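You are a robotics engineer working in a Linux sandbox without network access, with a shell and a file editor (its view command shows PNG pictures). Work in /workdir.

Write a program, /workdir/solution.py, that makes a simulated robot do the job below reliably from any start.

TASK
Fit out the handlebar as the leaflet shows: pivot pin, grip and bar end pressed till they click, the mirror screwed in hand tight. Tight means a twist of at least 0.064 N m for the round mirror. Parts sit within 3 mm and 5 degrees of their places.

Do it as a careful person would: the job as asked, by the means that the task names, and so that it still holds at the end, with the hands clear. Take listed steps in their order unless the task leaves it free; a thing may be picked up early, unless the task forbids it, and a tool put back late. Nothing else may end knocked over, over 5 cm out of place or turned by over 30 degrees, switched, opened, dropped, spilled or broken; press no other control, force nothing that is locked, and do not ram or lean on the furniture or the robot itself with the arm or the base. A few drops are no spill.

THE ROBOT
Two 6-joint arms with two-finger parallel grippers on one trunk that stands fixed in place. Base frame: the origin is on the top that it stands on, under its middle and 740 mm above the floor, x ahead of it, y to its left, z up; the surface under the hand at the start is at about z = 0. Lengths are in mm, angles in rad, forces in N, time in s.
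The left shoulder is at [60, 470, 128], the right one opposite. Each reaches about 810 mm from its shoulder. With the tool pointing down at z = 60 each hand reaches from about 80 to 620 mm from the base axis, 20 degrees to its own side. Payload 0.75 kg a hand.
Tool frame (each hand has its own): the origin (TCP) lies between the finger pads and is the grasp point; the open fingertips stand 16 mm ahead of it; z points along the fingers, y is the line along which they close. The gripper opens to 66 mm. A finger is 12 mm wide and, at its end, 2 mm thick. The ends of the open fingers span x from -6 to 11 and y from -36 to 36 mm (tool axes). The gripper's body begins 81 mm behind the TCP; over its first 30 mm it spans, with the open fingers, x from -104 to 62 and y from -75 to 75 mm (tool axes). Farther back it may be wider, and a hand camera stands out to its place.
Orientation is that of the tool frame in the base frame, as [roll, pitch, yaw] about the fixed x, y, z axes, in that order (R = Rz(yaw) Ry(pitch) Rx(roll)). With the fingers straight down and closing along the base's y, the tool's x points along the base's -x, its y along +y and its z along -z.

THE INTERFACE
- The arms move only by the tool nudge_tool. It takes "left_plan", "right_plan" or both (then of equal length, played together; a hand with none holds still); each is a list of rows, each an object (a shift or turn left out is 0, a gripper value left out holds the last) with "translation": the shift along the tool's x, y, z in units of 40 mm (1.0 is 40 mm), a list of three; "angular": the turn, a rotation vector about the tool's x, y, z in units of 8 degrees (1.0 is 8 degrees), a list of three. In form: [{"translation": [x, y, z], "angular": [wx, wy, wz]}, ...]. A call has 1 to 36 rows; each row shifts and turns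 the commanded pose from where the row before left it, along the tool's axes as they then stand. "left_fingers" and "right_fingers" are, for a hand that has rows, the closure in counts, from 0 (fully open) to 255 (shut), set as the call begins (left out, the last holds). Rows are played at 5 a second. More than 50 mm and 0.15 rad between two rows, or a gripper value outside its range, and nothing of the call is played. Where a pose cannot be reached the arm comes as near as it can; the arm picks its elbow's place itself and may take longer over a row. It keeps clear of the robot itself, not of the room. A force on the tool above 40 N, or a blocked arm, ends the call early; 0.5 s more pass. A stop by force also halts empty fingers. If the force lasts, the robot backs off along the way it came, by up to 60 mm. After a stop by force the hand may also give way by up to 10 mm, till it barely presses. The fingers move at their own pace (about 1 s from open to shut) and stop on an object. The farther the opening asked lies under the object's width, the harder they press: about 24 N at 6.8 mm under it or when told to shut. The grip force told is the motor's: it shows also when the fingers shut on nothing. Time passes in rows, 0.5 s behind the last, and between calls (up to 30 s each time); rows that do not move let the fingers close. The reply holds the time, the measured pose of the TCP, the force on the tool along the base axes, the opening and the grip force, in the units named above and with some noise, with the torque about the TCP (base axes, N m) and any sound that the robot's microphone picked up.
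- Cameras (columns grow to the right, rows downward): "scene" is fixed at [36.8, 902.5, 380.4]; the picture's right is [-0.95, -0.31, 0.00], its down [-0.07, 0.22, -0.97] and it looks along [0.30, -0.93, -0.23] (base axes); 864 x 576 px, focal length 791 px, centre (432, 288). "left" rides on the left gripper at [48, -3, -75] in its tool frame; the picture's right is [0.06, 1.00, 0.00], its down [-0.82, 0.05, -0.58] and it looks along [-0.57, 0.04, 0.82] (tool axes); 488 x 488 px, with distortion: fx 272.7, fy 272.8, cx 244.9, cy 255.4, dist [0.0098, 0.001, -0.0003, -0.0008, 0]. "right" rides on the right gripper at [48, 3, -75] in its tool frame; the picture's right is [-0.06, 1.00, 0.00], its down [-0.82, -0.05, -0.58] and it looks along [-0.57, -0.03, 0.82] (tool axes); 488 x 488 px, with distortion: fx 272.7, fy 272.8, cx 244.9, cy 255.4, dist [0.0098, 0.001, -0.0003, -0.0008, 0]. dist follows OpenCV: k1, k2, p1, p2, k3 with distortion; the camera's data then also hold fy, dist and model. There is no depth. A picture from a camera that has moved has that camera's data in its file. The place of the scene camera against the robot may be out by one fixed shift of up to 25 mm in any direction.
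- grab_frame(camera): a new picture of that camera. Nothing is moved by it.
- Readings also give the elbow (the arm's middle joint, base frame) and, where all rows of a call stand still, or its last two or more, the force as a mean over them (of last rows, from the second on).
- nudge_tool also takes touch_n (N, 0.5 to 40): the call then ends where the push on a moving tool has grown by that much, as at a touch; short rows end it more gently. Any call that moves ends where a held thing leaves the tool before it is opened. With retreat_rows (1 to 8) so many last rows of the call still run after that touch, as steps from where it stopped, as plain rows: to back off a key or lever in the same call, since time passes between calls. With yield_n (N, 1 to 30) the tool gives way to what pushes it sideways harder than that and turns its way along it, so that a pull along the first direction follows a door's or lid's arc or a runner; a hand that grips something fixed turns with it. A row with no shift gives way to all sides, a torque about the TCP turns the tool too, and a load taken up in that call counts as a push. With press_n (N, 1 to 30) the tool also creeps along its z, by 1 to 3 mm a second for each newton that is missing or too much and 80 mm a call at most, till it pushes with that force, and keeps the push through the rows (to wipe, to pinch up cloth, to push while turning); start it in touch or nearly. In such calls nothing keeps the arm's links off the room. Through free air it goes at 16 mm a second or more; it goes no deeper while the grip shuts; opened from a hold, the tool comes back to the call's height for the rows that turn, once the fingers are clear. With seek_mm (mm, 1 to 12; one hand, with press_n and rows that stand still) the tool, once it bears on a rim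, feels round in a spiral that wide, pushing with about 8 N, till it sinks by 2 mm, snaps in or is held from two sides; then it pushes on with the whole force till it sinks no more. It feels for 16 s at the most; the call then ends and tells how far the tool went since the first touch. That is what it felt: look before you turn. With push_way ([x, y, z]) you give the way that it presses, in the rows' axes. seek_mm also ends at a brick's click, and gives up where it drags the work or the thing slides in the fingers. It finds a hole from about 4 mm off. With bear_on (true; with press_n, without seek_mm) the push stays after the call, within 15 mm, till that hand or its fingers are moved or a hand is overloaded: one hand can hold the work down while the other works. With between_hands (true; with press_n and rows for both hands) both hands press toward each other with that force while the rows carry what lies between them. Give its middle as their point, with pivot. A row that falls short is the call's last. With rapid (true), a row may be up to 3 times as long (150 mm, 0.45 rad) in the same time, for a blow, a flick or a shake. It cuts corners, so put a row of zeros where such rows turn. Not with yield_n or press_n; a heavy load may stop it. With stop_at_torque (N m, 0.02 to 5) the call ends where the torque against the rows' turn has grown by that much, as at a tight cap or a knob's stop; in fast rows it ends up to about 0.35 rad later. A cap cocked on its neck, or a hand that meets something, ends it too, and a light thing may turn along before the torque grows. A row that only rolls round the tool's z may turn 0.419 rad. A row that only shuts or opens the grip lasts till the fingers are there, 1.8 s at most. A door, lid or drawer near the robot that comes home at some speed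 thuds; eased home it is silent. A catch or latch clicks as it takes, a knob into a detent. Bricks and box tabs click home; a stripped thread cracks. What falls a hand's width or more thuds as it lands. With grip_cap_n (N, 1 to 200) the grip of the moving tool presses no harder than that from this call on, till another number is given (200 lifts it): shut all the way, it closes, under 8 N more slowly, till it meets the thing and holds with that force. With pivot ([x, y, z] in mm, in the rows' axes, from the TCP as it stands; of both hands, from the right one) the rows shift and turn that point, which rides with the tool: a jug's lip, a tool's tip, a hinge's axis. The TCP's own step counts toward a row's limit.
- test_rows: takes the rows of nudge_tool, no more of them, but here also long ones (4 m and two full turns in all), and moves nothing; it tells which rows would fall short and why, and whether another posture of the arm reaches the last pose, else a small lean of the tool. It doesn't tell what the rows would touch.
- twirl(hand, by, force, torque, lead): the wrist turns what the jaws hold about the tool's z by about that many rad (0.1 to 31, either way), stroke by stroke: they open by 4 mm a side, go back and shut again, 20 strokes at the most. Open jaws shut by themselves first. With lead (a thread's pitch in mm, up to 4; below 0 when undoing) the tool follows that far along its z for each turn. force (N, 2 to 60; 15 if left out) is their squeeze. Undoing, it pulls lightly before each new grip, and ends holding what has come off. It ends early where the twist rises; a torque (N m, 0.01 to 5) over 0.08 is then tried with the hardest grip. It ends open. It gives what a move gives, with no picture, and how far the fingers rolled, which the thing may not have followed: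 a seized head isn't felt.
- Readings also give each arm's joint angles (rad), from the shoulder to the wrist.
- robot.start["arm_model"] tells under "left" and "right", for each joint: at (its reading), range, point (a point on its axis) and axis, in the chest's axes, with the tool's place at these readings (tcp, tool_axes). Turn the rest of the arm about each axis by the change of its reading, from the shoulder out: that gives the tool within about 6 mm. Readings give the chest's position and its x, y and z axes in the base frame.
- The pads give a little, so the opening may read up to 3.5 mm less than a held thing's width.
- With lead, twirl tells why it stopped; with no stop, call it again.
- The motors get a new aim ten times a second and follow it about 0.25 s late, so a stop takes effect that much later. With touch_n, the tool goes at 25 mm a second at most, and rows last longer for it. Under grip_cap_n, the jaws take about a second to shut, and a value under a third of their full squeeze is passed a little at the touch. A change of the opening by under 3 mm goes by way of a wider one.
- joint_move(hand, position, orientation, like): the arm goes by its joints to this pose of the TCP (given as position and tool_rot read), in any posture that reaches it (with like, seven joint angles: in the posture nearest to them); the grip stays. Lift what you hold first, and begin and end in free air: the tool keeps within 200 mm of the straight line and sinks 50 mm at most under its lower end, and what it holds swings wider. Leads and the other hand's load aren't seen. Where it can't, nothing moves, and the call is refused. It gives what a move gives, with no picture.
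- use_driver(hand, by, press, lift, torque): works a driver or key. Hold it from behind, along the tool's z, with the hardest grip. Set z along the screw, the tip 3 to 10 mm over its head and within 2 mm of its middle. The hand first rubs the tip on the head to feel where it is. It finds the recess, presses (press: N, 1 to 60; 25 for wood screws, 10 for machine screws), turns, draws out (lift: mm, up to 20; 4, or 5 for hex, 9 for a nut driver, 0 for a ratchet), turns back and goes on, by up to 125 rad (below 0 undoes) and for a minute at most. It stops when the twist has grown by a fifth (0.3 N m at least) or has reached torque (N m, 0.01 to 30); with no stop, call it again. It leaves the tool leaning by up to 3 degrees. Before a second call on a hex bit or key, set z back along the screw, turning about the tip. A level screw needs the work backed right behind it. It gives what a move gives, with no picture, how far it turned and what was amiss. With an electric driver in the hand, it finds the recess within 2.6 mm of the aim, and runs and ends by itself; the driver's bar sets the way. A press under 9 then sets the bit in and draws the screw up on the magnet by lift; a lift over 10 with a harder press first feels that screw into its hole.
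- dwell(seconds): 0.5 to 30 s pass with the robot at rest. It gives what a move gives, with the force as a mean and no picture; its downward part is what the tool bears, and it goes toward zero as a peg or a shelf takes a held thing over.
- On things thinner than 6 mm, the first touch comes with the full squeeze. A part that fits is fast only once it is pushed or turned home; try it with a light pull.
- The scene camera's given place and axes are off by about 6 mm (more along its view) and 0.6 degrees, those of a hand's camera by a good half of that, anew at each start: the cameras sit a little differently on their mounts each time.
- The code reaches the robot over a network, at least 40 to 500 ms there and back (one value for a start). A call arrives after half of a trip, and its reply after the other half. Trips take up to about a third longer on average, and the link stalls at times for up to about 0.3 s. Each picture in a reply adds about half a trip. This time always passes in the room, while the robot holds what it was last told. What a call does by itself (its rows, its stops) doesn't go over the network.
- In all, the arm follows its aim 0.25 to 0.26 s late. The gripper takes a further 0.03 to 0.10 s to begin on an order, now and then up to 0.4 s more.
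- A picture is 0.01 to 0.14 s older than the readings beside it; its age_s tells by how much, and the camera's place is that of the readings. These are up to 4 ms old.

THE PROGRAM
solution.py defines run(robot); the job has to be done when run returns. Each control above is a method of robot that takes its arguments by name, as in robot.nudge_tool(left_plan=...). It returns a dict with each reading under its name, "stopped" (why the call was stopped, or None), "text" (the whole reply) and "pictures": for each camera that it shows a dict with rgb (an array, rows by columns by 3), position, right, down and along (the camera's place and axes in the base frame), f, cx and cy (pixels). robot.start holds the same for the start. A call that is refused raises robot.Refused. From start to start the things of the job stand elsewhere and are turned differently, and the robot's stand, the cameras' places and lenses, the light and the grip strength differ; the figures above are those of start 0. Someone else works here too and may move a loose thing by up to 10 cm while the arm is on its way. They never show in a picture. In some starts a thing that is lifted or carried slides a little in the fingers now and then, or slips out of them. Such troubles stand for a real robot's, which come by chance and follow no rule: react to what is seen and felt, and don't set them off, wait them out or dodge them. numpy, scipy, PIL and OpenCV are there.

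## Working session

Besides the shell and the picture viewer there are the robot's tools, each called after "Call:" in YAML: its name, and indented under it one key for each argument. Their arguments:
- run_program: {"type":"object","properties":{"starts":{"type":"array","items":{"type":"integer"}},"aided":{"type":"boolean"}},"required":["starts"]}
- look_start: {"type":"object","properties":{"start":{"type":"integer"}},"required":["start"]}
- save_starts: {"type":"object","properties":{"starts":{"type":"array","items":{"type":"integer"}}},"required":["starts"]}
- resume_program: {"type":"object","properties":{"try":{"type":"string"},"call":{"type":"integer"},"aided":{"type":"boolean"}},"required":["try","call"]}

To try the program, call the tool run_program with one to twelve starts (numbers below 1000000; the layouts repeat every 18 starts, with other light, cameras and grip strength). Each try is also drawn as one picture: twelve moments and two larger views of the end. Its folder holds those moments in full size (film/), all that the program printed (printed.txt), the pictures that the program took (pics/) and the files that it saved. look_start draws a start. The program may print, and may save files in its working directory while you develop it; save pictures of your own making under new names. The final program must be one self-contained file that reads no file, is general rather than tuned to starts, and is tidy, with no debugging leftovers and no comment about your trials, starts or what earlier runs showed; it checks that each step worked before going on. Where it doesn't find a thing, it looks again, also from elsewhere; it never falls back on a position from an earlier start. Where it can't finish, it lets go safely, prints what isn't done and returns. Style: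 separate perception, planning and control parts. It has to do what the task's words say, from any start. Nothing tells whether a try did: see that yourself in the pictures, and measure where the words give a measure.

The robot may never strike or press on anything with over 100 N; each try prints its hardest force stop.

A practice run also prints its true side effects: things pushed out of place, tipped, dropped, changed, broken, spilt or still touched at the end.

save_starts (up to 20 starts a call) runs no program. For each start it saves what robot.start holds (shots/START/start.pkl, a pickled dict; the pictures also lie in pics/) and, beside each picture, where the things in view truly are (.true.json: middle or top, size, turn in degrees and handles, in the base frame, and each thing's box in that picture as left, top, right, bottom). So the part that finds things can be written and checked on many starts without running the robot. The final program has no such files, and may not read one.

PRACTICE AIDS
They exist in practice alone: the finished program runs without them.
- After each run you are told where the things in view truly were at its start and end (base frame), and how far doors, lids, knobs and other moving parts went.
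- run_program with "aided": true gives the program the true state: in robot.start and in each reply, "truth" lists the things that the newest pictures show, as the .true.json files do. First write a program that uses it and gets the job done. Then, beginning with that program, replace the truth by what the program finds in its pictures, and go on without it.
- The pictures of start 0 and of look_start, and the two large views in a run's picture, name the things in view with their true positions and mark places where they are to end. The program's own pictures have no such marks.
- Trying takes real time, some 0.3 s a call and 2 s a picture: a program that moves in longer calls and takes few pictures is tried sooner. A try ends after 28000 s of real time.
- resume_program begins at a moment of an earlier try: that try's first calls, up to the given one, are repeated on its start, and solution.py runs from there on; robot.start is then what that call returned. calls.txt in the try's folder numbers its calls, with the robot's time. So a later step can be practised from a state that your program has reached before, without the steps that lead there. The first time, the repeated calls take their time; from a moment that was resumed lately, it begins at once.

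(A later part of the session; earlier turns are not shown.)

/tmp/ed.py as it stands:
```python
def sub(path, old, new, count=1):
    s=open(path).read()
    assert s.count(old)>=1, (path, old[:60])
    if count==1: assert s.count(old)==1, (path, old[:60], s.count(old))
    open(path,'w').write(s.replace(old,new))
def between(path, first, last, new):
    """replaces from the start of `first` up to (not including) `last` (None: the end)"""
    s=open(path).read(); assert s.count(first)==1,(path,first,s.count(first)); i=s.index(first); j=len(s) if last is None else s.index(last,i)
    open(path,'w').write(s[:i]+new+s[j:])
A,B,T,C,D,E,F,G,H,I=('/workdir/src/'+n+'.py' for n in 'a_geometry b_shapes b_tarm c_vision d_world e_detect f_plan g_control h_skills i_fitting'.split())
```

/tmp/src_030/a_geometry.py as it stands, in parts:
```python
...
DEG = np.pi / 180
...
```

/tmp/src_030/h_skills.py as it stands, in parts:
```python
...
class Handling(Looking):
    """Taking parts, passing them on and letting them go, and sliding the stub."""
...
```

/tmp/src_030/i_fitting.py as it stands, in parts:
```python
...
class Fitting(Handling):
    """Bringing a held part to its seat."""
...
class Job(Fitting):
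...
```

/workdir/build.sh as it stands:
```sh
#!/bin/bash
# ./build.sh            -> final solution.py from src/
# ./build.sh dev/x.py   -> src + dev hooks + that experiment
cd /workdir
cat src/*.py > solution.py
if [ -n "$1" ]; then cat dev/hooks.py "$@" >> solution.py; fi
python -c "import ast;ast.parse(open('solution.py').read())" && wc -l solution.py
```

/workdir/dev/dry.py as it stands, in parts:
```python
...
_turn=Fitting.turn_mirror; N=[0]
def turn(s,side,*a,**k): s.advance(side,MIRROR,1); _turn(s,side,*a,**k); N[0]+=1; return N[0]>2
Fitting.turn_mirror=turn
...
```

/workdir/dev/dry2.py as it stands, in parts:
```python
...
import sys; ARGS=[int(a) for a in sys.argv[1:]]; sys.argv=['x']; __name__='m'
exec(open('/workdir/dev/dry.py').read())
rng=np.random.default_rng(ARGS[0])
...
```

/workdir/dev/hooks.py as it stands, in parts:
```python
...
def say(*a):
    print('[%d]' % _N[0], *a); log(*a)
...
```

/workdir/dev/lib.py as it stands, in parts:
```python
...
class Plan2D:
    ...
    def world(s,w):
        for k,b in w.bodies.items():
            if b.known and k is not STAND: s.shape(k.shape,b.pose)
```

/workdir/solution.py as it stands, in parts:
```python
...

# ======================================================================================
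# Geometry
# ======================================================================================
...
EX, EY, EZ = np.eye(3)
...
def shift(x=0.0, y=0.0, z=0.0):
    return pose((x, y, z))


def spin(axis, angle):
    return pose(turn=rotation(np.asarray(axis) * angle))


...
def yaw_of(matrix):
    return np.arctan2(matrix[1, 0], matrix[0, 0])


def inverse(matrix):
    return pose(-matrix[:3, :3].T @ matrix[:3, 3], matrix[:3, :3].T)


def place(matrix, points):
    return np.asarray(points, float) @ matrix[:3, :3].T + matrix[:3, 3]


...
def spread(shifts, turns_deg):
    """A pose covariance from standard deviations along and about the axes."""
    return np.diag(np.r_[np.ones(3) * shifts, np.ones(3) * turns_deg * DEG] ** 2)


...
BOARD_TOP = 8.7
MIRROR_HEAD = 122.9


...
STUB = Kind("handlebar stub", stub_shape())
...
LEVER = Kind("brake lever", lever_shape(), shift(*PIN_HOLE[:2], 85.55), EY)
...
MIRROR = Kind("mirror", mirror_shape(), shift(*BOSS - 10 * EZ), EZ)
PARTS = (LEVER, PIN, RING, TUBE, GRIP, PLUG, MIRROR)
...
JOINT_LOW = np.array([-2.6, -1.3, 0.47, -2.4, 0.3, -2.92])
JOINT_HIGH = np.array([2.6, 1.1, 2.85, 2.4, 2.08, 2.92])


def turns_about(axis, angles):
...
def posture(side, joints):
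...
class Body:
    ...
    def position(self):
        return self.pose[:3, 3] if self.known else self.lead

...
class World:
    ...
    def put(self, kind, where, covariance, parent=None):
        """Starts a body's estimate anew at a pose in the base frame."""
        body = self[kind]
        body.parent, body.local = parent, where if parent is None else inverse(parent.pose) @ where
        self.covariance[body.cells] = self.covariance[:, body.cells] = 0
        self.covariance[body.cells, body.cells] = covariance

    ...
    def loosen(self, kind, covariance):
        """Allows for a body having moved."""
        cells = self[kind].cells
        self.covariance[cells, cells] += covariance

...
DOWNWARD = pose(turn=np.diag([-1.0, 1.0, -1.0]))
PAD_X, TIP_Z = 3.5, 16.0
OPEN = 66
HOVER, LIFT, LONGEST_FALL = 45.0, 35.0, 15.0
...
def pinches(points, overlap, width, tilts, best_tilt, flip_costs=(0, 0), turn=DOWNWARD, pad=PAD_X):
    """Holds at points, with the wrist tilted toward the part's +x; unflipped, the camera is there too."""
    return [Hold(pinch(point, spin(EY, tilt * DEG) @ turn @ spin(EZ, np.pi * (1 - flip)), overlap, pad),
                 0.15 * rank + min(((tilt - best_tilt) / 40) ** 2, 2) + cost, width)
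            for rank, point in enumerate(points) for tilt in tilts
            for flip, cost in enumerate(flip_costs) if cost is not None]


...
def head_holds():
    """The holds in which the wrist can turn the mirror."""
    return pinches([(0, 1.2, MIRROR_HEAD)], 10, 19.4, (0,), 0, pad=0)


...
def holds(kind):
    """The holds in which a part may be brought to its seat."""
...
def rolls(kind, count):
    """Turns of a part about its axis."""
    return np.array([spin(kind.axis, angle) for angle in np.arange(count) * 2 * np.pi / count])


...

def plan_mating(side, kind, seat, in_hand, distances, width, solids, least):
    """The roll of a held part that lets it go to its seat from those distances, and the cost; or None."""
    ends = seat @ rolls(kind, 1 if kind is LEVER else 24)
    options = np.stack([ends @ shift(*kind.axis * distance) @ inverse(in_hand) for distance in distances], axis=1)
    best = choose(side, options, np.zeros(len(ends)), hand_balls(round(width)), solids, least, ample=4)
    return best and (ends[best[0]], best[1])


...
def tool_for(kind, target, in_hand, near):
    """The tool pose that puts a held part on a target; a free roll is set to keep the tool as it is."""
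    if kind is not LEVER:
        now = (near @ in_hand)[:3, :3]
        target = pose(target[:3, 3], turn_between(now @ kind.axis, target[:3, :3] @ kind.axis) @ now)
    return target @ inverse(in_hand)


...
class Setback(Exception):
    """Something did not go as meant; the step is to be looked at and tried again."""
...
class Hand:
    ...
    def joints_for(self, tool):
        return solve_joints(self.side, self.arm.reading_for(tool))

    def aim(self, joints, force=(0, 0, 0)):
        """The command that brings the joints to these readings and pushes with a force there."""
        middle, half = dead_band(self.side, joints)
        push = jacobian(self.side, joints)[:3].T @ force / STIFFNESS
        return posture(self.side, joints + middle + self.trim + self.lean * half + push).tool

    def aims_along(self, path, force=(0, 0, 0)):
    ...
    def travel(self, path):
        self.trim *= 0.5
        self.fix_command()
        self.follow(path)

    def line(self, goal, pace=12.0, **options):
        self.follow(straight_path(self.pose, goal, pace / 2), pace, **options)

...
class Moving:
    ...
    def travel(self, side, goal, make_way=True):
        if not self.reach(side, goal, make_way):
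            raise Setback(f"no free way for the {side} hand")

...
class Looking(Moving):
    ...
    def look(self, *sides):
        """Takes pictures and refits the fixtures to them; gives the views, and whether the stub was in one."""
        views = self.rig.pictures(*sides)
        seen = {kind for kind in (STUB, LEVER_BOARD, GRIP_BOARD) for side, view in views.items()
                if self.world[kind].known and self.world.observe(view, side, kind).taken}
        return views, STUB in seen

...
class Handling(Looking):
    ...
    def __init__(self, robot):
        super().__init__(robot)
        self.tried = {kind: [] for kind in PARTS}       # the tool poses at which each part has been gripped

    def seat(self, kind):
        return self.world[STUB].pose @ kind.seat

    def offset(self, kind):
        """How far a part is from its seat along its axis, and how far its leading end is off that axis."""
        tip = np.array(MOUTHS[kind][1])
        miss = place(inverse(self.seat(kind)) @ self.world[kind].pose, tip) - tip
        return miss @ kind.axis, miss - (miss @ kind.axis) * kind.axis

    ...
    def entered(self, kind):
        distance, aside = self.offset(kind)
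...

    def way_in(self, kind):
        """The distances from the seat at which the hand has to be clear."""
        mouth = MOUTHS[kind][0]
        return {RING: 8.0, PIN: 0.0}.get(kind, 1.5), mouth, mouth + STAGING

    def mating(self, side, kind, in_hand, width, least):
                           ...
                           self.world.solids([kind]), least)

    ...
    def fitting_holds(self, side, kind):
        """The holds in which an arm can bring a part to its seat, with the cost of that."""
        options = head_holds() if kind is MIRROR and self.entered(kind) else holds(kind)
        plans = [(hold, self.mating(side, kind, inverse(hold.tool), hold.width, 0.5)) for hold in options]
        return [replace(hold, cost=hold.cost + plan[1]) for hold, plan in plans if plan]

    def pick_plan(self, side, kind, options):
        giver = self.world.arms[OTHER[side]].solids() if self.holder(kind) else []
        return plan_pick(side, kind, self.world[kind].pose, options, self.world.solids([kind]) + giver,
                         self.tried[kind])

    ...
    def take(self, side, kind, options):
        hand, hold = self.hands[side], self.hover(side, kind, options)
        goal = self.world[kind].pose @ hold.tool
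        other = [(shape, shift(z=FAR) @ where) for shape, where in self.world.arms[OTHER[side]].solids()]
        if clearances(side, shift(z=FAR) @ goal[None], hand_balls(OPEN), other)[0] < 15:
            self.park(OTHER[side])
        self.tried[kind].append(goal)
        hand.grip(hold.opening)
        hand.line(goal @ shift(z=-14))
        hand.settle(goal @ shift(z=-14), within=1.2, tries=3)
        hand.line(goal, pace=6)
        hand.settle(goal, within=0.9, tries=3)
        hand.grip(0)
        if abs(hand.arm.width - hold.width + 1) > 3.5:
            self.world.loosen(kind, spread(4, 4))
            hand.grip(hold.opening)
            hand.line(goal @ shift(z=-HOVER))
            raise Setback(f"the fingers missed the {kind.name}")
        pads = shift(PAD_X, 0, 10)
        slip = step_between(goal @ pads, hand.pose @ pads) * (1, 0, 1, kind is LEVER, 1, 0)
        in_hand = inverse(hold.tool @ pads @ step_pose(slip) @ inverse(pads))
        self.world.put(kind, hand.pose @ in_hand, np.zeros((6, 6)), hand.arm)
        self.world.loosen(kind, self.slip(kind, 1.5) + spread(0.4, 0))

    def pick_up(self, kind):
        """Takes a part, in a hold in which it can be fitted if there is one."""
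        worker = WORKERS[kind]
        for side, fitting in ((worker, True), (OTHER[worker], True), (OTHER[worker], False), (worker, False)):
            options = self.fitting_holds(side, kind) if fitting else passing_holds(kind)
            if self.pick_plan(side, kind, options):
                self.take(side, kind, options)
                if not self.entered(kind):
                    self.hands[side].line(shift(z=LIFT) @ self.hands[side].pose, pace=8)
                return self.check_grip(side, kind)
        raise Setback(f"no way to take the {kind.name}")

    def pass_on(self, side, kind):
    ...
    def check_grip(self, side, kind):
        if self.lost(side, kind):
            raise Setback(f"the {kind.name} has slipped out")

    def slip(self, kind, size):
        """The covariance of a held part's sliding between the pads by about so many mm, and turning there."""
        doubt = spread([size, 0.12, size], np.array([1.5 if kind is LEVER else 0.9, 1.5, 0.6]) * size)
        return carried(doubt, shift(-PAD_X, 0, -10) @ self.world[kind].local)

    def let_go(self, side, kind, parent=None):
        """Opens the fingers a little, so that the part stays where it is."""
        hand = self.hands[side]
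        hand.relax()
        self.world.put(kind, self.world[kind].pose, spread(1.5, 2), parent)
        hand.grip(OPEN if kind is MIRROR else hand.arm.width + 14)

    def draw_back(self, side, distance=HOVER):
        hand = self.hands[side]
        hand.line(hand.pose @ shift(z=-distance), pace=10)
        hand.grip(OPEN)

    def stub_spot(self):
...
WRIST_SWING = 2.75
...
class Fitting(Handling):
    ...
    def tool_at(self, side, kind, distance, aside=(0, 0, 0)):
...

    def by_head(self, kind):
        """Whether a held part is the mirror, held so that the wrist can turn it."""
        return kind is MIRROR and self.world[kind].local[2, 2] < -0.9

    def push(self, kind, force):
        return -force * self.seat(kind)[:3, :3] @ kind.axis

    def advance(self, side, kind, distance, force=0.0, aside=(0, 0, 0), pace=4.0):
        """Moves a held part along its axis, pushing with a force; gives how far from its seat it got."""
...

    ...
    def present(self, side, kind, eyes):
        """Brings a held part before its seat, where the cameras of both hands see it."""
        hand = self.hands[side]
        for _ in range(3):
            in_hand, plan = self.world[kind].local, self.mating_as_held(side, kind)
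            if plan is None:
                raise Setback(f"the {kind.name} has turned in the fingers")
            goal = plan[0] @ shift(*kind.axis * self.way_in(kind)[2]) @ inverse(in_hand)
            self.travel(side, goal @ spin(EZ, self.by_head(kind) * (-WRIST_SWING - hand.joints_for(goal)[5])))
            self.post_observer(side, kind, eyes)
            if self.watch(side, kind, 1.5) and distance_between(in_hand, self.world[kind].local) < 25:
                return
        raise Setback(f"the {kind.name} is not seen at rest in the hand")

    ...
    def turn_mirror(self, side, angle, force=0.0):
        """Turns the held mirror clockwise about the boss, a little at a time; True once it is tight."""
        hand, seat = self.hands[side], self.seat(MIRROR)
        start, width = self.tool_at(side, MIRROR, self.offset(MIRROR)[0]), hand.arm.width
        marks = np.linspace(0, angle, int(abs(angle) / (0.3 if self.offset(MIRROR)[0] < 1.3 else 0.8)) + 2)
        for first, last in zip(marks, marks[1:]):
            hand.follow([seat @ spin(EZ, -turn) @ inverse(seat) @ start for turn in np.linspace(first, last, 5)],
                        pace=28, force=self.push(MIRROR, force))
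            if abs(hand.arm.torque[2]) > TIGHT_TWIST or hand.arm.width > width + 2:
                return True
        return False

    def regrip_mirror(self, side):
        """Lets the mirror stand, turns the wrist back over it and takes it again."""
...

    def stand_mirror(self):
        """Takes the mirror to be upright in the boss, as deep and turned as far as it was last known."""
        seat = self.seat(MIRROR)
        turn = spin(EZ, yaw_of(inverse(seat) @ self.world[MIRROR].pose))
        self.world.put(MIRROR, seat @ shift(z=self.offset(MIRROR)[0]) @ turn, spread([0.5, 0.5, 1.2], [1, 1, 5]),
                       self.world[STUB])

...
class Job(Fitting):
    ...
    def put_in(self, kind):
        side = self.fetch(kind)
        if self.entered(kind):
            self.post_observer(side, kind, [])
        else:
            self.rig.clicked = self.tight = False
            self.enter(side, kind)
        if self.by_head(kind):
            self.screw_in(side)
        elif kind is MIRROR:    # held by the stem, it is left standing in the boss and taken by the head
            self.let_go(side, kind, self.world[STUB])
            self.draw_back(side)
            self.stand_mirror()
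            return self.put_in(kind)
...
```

```bash
cd /workdir; cp -r src /tmp/src_031; python - <<'E'
exec(open('/tmp/ed.py').read())
sub(T,'''JOINT_HIGH = np.array([2.6, 1.1, 2.85, 2.4, 2.08, 2.92])
''','''JOINT_HIGH = np.array([2.6, 1.1, 2.85, 2.4, 2.08, 2.92])
JOINT_ENDS = np.array([(-3.04, -1.8, 0.05, -3.04, -1.82, -3.04), (3.04, 1.21, 3.09, 3.04, 2.19, 3.04)])
''')
sub(G,'''        return posture(self.side, joints + middle + self.trim + self.lean * half + push).tool
''','''        return posture(self.side, np.clip(joints + middle + self.trim + self.lean * half + push, *JOINT_ENDS)).tool
''')
sub(F,'''def plan_mating(side, kind, seat, in_hand, distances, width, solids, least):
    """The roll of a held part that lets it go to its seat from those distances, and the cost; or None."""
    ends = seat @ rolls(kind, 1 if kind is LEVER else 24)
''','''def by_head(kind, in_hand):
    """Whether a held part is the mirror, held so that the wrist can turn it."""
    return kind is MIRROR and in_hand[2, 2] < -0.9


def keyed(kind, in_hand):
    """Whether a held part has to go in at the roll of its seat. The mirror's thread is a whole number of turns long."""
    return kind is LEVER or by_head(kind, in_hand)


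def plan_mating(side, kind, seat, in_hand, distances, width, solids, least):
    """The roll of a held part that lets it go to its seat from those distances, and the cost; or None."""
    ends = seat @ rolls(kind, 1 if keyed(kind, in_hand) else 24)
''')
sub(F,'''    if kind is not LEVER:
        now = (near''','''    if not keyed(kind, in_hand):
        now = (near''')
sub(F,'''    return pinches([(0, 1.2, MIRROR_HEAD)], 10, 19.4, (0,), 0, pad=0)
''','''    return pinches([(0, 1.2, MIRROR_HEAD)], 10, HEAD_WIDTH, (0,), 0, pad=0)
''')
sub(B,'MIRROR_HEAD = 122.9\n','MIRROR_HEAD, HEAD_WIDTH = 122.9, 19.4\n')

sub(H,'''        self.tried = {kind: [] for kind in PARTS}       # the tool poses at which each part has been gripped
''','''        self.tried = {kind: [] for kind in PARTS}       # the tool poses at which each part has been gripped
        self.threaded = False       # whether the mirror has been turned in the boss
''')
sub(H,'''    def way_in(self, kind):''','''    def under_way(self, kind):
        """Whether a part that is taken up again can go on from where it is."""
        return self.entered(kind) and (kind is not MIRROR or self.threaded)

    def way_in(self, kind):''')
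between(H,'''        options = head_holds() if kind is MIRROR and self.entered(kind) else holds(kind)''','''    def pick_plan(''','''        standing = kind is MIRROR and self.entered(kind)
        if standing and self.threaded:
            return head_holds()
        options = head_holds() if standing else holds(kind)
        plans = [(hold, self.mating(side, kind, inverse(hold.tool), hold.width, 0.5)) for hold in options]
        return [replace(hold, cost=hold.cost + plan[1]) for hold, plan in plans if plan]

''')
sub(H,'''                if not self.entered(kind):
                    self.hands[side].line(shift(z=LIFT) @ self.hands[side].pose, pace=8)
                return self.check_grip(side, kind)
        raise Setback(f"no way to take the {kind.name}")
''','''                return None if self.under_way(kind) else self.lift(side, kind)
        raise Setback(f"no way to take the {kind.name}")

    def lift(self, side, kind):
        """Raises a part straight up, and farther if it has stayed behind."""
        hand, height = self.hands[side], self.world[kind].position[2] + LIFT
        for _ in range(2):
            rise = height - self.world[kind].position[2]
            if rise > 0.4 * LIFT:
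                hand.line(shift(z=rise) @ hand.pose, pace=8)
                self.check_grip(side, kind)
''')
sub(H,'''            raise Setback(f"the {kind.name} has slipped out")
''','''            raise Setback(f"the {kind.name} has slipped out")
        if self.by_head(kind):
            self.gauge_mirror(side)

    def by_head(self, kind):
        return by_head(kind, self.world[kind].local)

    def head_depth(self):
        """How far the middle of the held mirror's head lies ahead of the TCP."""
        return place(self.world[MIRROR].local, MIRROR_HEAD * EZ)[2]

    def gauge_mirror(self, side):
        """The head thins toward its rim, so the opening tells if the mirror has sunk between the pads."""
        thinning = HEAD_WIDTH - self.hands[side].arm.width
        sunk = PAD_Z + np.sqrt(max(thinning, 0) / HEAD_CURVE) - self.head_depth()
        if thinning > 0.7 and sunk > 6:
            self.world[MIRROR].local = shift(z=sunk) @ self.world[MIRROR].local
            self.world.loosen(MIRROR, spread([1, 1, 4], 0.5))
''')
sub(H,"shift(-PAD_X, 0, -10)","shift(-PAD_X, 0, -PAD_Z)")
sub(H,"shift(PAD_X, 0, 10)","shift(PAD_X, 0, PAD_Z)")
sub(F,"PAD_X, TIP_Z = 3.5, 16.0","PAD_X, PAD_Z, TIP_Z = 3.5, 10.0, 16.0")
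sub(B,'MIRROR_HEAD, HEAD_WIDTH = 122.9, 19.4\n','MIRROR_HEAD, HEAD_WIDTH = 122.9, 19.4\nHEAD_CURVE = 0.005      # the head is thinner by this times the square of the distance from its middle\n')

between(I,'''    def by_head(self, kind):''','''    def push(''','')
sub(I,'''            goal = plan[0] @ shift(*kind.axis * self.way_in(kind)[2]) @ inverse(in_hand)
            self.travel(side, goal @ spin(EZ, self.by_head(kind) * (-WRIST_SWING - hand.joints_for(goal)[5])))
''','''            self.travel(side, plan[0] @ shift(*kind.axis * self.way_in(kind)[2]) @ inverse(in_hand))
''')
sub(I,'''        """Brings a held part before its seat, where the cameras of both hands see it."""
        hand = self.hands[side]
''','''        """Brings a held part before its seat, where the cameras of both hands see it."""
''')
sub(I,'''        start, width = self.tool_at(side, MIRROR, self.offset(MIRROR)[0]), hand.arm.width
''','''        start, width = self.upright_mirror() @ inverse(self.world[MIRROR].local), hand.arm.width
''')
between(I,'''    def stand_mirror(self):''','''# ======================================================================================
# The job''','''    def facing(self):
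        """How far the mirror is turned from the way it is to look."""
        return yaw_of(inverse(self.seat(MIRROR)) @ self.world[MIRROR].pose)

    def upright_mirror(self):
        """The mirror's pose upright in the boss, as deep and turned as far as it is known to be."""
        return self.seat(MIRROR) @ shift(z=self.offset(MIRROR)[0]) @ spin(EZ, self.facing())

    def stand_mirror(self):
        self.world.put(MIRROR, self.upright_mirror(), spread([0.5, 0.5, 1.2], [1, 1, 5]), self.world[STUB])

    def start_thread(self, side):
        """Presses the mirror onto its thread, so that this catches as soon as it is turned."""
        if self.head_depth() > 18:
            self.regrip_mirror(side)
        self.advance(side, MIRROR, 3, 5)
        self.threaded = True

    def screw_in(self, side):
        """Turns the mirror stroke by stroke, with a light push at first; where it binds, it is eased back."""
        arm, turned = self.world.arms[side], 0.0
        if not self.threaded:
            self.start_thread(side)
        for _ in range(16):
            wrist = arm.joints[5]
            if self.turn_mirror(side, WRIST_SWING - wrist, 3 * (turned < 5)):
                self.tight = self.offset(MIRROR)[0] < 3
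                if self.tight:
                    return
                self.turn_mirror(side, -min(0.6, arm.joints[5] - wrist))
            turned += arm.joints[5] - wrist
            self.regrip_mirror(side)
        raise Setback("the mirror does not get tight")


''')
sub(I,"self.rig.clicked = self.tight = False","self.rig.clicked = self.threaded = self.tight = False")
E
grep -n "by_head" src/*.py | wc -l; ./build.sh; awk 'length>120' solution.py; python dev/names.py solution.py; cat dev/dryall.sh
```

```text
8
2800 solution.py
unused local inward in box
unused local z in prism
unused local paint in bent_rod
unused local options in bent_rod
unused local angles in bent_rod
unused local without in solids
unused local ignored in aim
unused local total in template
unused local inner in likeness
unused local world in best_sighting
unused local kind in best_sighting
unused local spacing in joint_path
unused local overlap in pinches
unused local width in pinches
unused local tilts in pinches
unused local best_tilt in pinches
unused local flip_costs in pinches
unused local turn in pinches
unused local pad in pinches
unused local turn in lever_holds
unused local points in lever_holds
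unused local heights in stem_holds
unused local tilts in stem_holds
unused local best_tilt in stem_holds
unused local kind in rolls
unused local covers in plan_vantage
unused local turns in plan_lay_down
unused local tool in lambda
unused local giver in plan_offer
unused local along in sliding_forces
unused local corners in paths
unused local first in play
unused local side in held
unused local views in survey
unused local side in fitting_holds
unused local places in slide_stub
unused local hand in post_observer
unused local distance in wiggle
unused local seat in turn_mirror
unused local start in turn_mirror
unused globals []
unused methods []
long lines []
export OMP_NUM_THREADS=1; cd /workdir
python dev/dry.py $1 0 1 2 3 4 5 6 7 8 > /tmp/a.txt 2>&1 &
python dev/dry.py $1 9 10 11 12 13 14 15 16 17 > /tmp/b.txt 2>&1; wait; cat /tmp/a.txt /tmp/b.txt | cut -c1-260
```

```bash
cd /workdir; python - <<'E'
exec(open('/tmp/ed.py').read())
sub(H,'''                return None if self.under_way(kind) else self.lift(side, kind)
''','''                if not self.under_way(kind):
                    self.lift(side, kind)
                return
''')
E
./build.sh; time bash dev/dryall.sh 2>&1 | tail -50
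```

```text
2802 solution.py
Still running in the background as job /tmp/bash_jobs.1000/7304a19f1313 (pid 12769).
```

```bash
cd /workdir; cat /tmp/a.txt /tmp/b.txt | grep -o -E "mirror\[[^]]*\]|LIMIT.*|Not done.*|Traceback.*|[A-Za-z]*Error.*|fit the .*" | sort | uniq -c | sort -rn | head -30; head -c 700 /tmp/a.txt
```

```text
     12 LIMIT left -0.22
     10 LIMIT left -0.2
      9 LIMIT left -0.21
      6 LIMIT left -0.18
      2 LIMIT left -0.19
      2 LIMIT left -0.15
      1 LIMIT left -0.17
      1 LIMIT left -0.16
START 0     LIMIT left -0.22
The handlebar is fitted out.
     slide->[281. -42. -39.] slide->[249. -39. -78.] lever[l x74 lean 0 cost 1.3 open 26 fit lean 0 obs 235 el 28 az -64] pin[l x2 lean 0 cost 0.2 open 31 fit lean 0 obs 209 el 30 az -66] 81s {'rows': 1878}
START 1     LIMIT left -0.22
    LIMIT left -0.22
    LIMIT left -0.19
The handlebar is fitted out.
     slide->[257. -10. -99.] lever[l x63 lean 26 cost 1.2 open 18 fit lean 9 obs 239 el 27 az -42] pin[l x3 lean 0 cost 0.2 open 31 fit lean 0 obs 205 el 20 az -45] 77s {'rows': 1822}
START 2     LIMIT left -0.2
    LIMIT left -0.2
The handlebar is fitted out.
     slide->[229. -15. -98.] slide->[255. -17. -86.] lever[l x73 lean 12 c
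```

```bash
cd /workdir; sed -n 60,100p dev/dry.py
```

```text
            pts=place(L,part_points(LEVER)); return L,gaps_to(w.solids([LEVER]),pts,np.zeros(len(pts))).min()
        w.put(LEVER,max((hang(p) for p in np.arange(72)*5*DEG),key=lambda a:a[1])[0],spread(1,1))
    return job
if __name__=='__main__':
  for s in [int(a) for a in sys.argv[1:] if a[0]!='-'] or range(18):
    OUT=[]; N[0]=0; STAT.clear(); t0=time.time(); job=make(s); print('START',s,end=' '); job.carry_out()
    print('    ',('\n     ' if V else ' ').join(OUT if V else OUT[:-5]),'%ds'%(time.time()-t0),STAT,flush=True)
```

```bash
cd /workdir; python - <<'E'
exec(open('/tmp/ed.py').read())
sub('/workdir/dev/dry.py',"def turn(s,side,*a,**k): s.advance(side,MIRROR,1); _turn","def turn(s,side,*a,**k): s.hands[side].line(shift(z=1-s.offset(MIRROR)[0])@s.hands[side].pose); _turn")
E
cat > dev/face.py <<'E'
# dev only: mirror facing
_ONLY = [MIRROR]
_screw = Fitting.screw_in
def _my_screw(self, side):
    say('entered at %.1f d %.1f wrist %.2f depth %.1f' % (self.facing() / DEG, self.offset(MIRROR)[0], self.hands[side].arm.joints[5], self.head_depth()))
    _screw(self, side)
Fitting.screw_in = _my_screw
_gauge = Handling.gauge_mirror
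def _my_gauge(self, side):
    a = self.head_depth(); _gauge(self, side)
    if self.head_depth() - a > 1: say('SUNK from %.1f to %.1f at width %.1f' % (a, self.head_depth(), self.hands[side].arm.width))
Handling.gauge_mirror = _my_gauge
_fit = Job.fit
def _my_fit(self, kind):
    _fit(self, kind)
    if kind is MIRROR: say('facing %.1f' % (self.facing() / DEG))
Job.fit = _my_fit
E
./build.sh dev/full.py dev/face.py
```

```text
2967 solution.py
```

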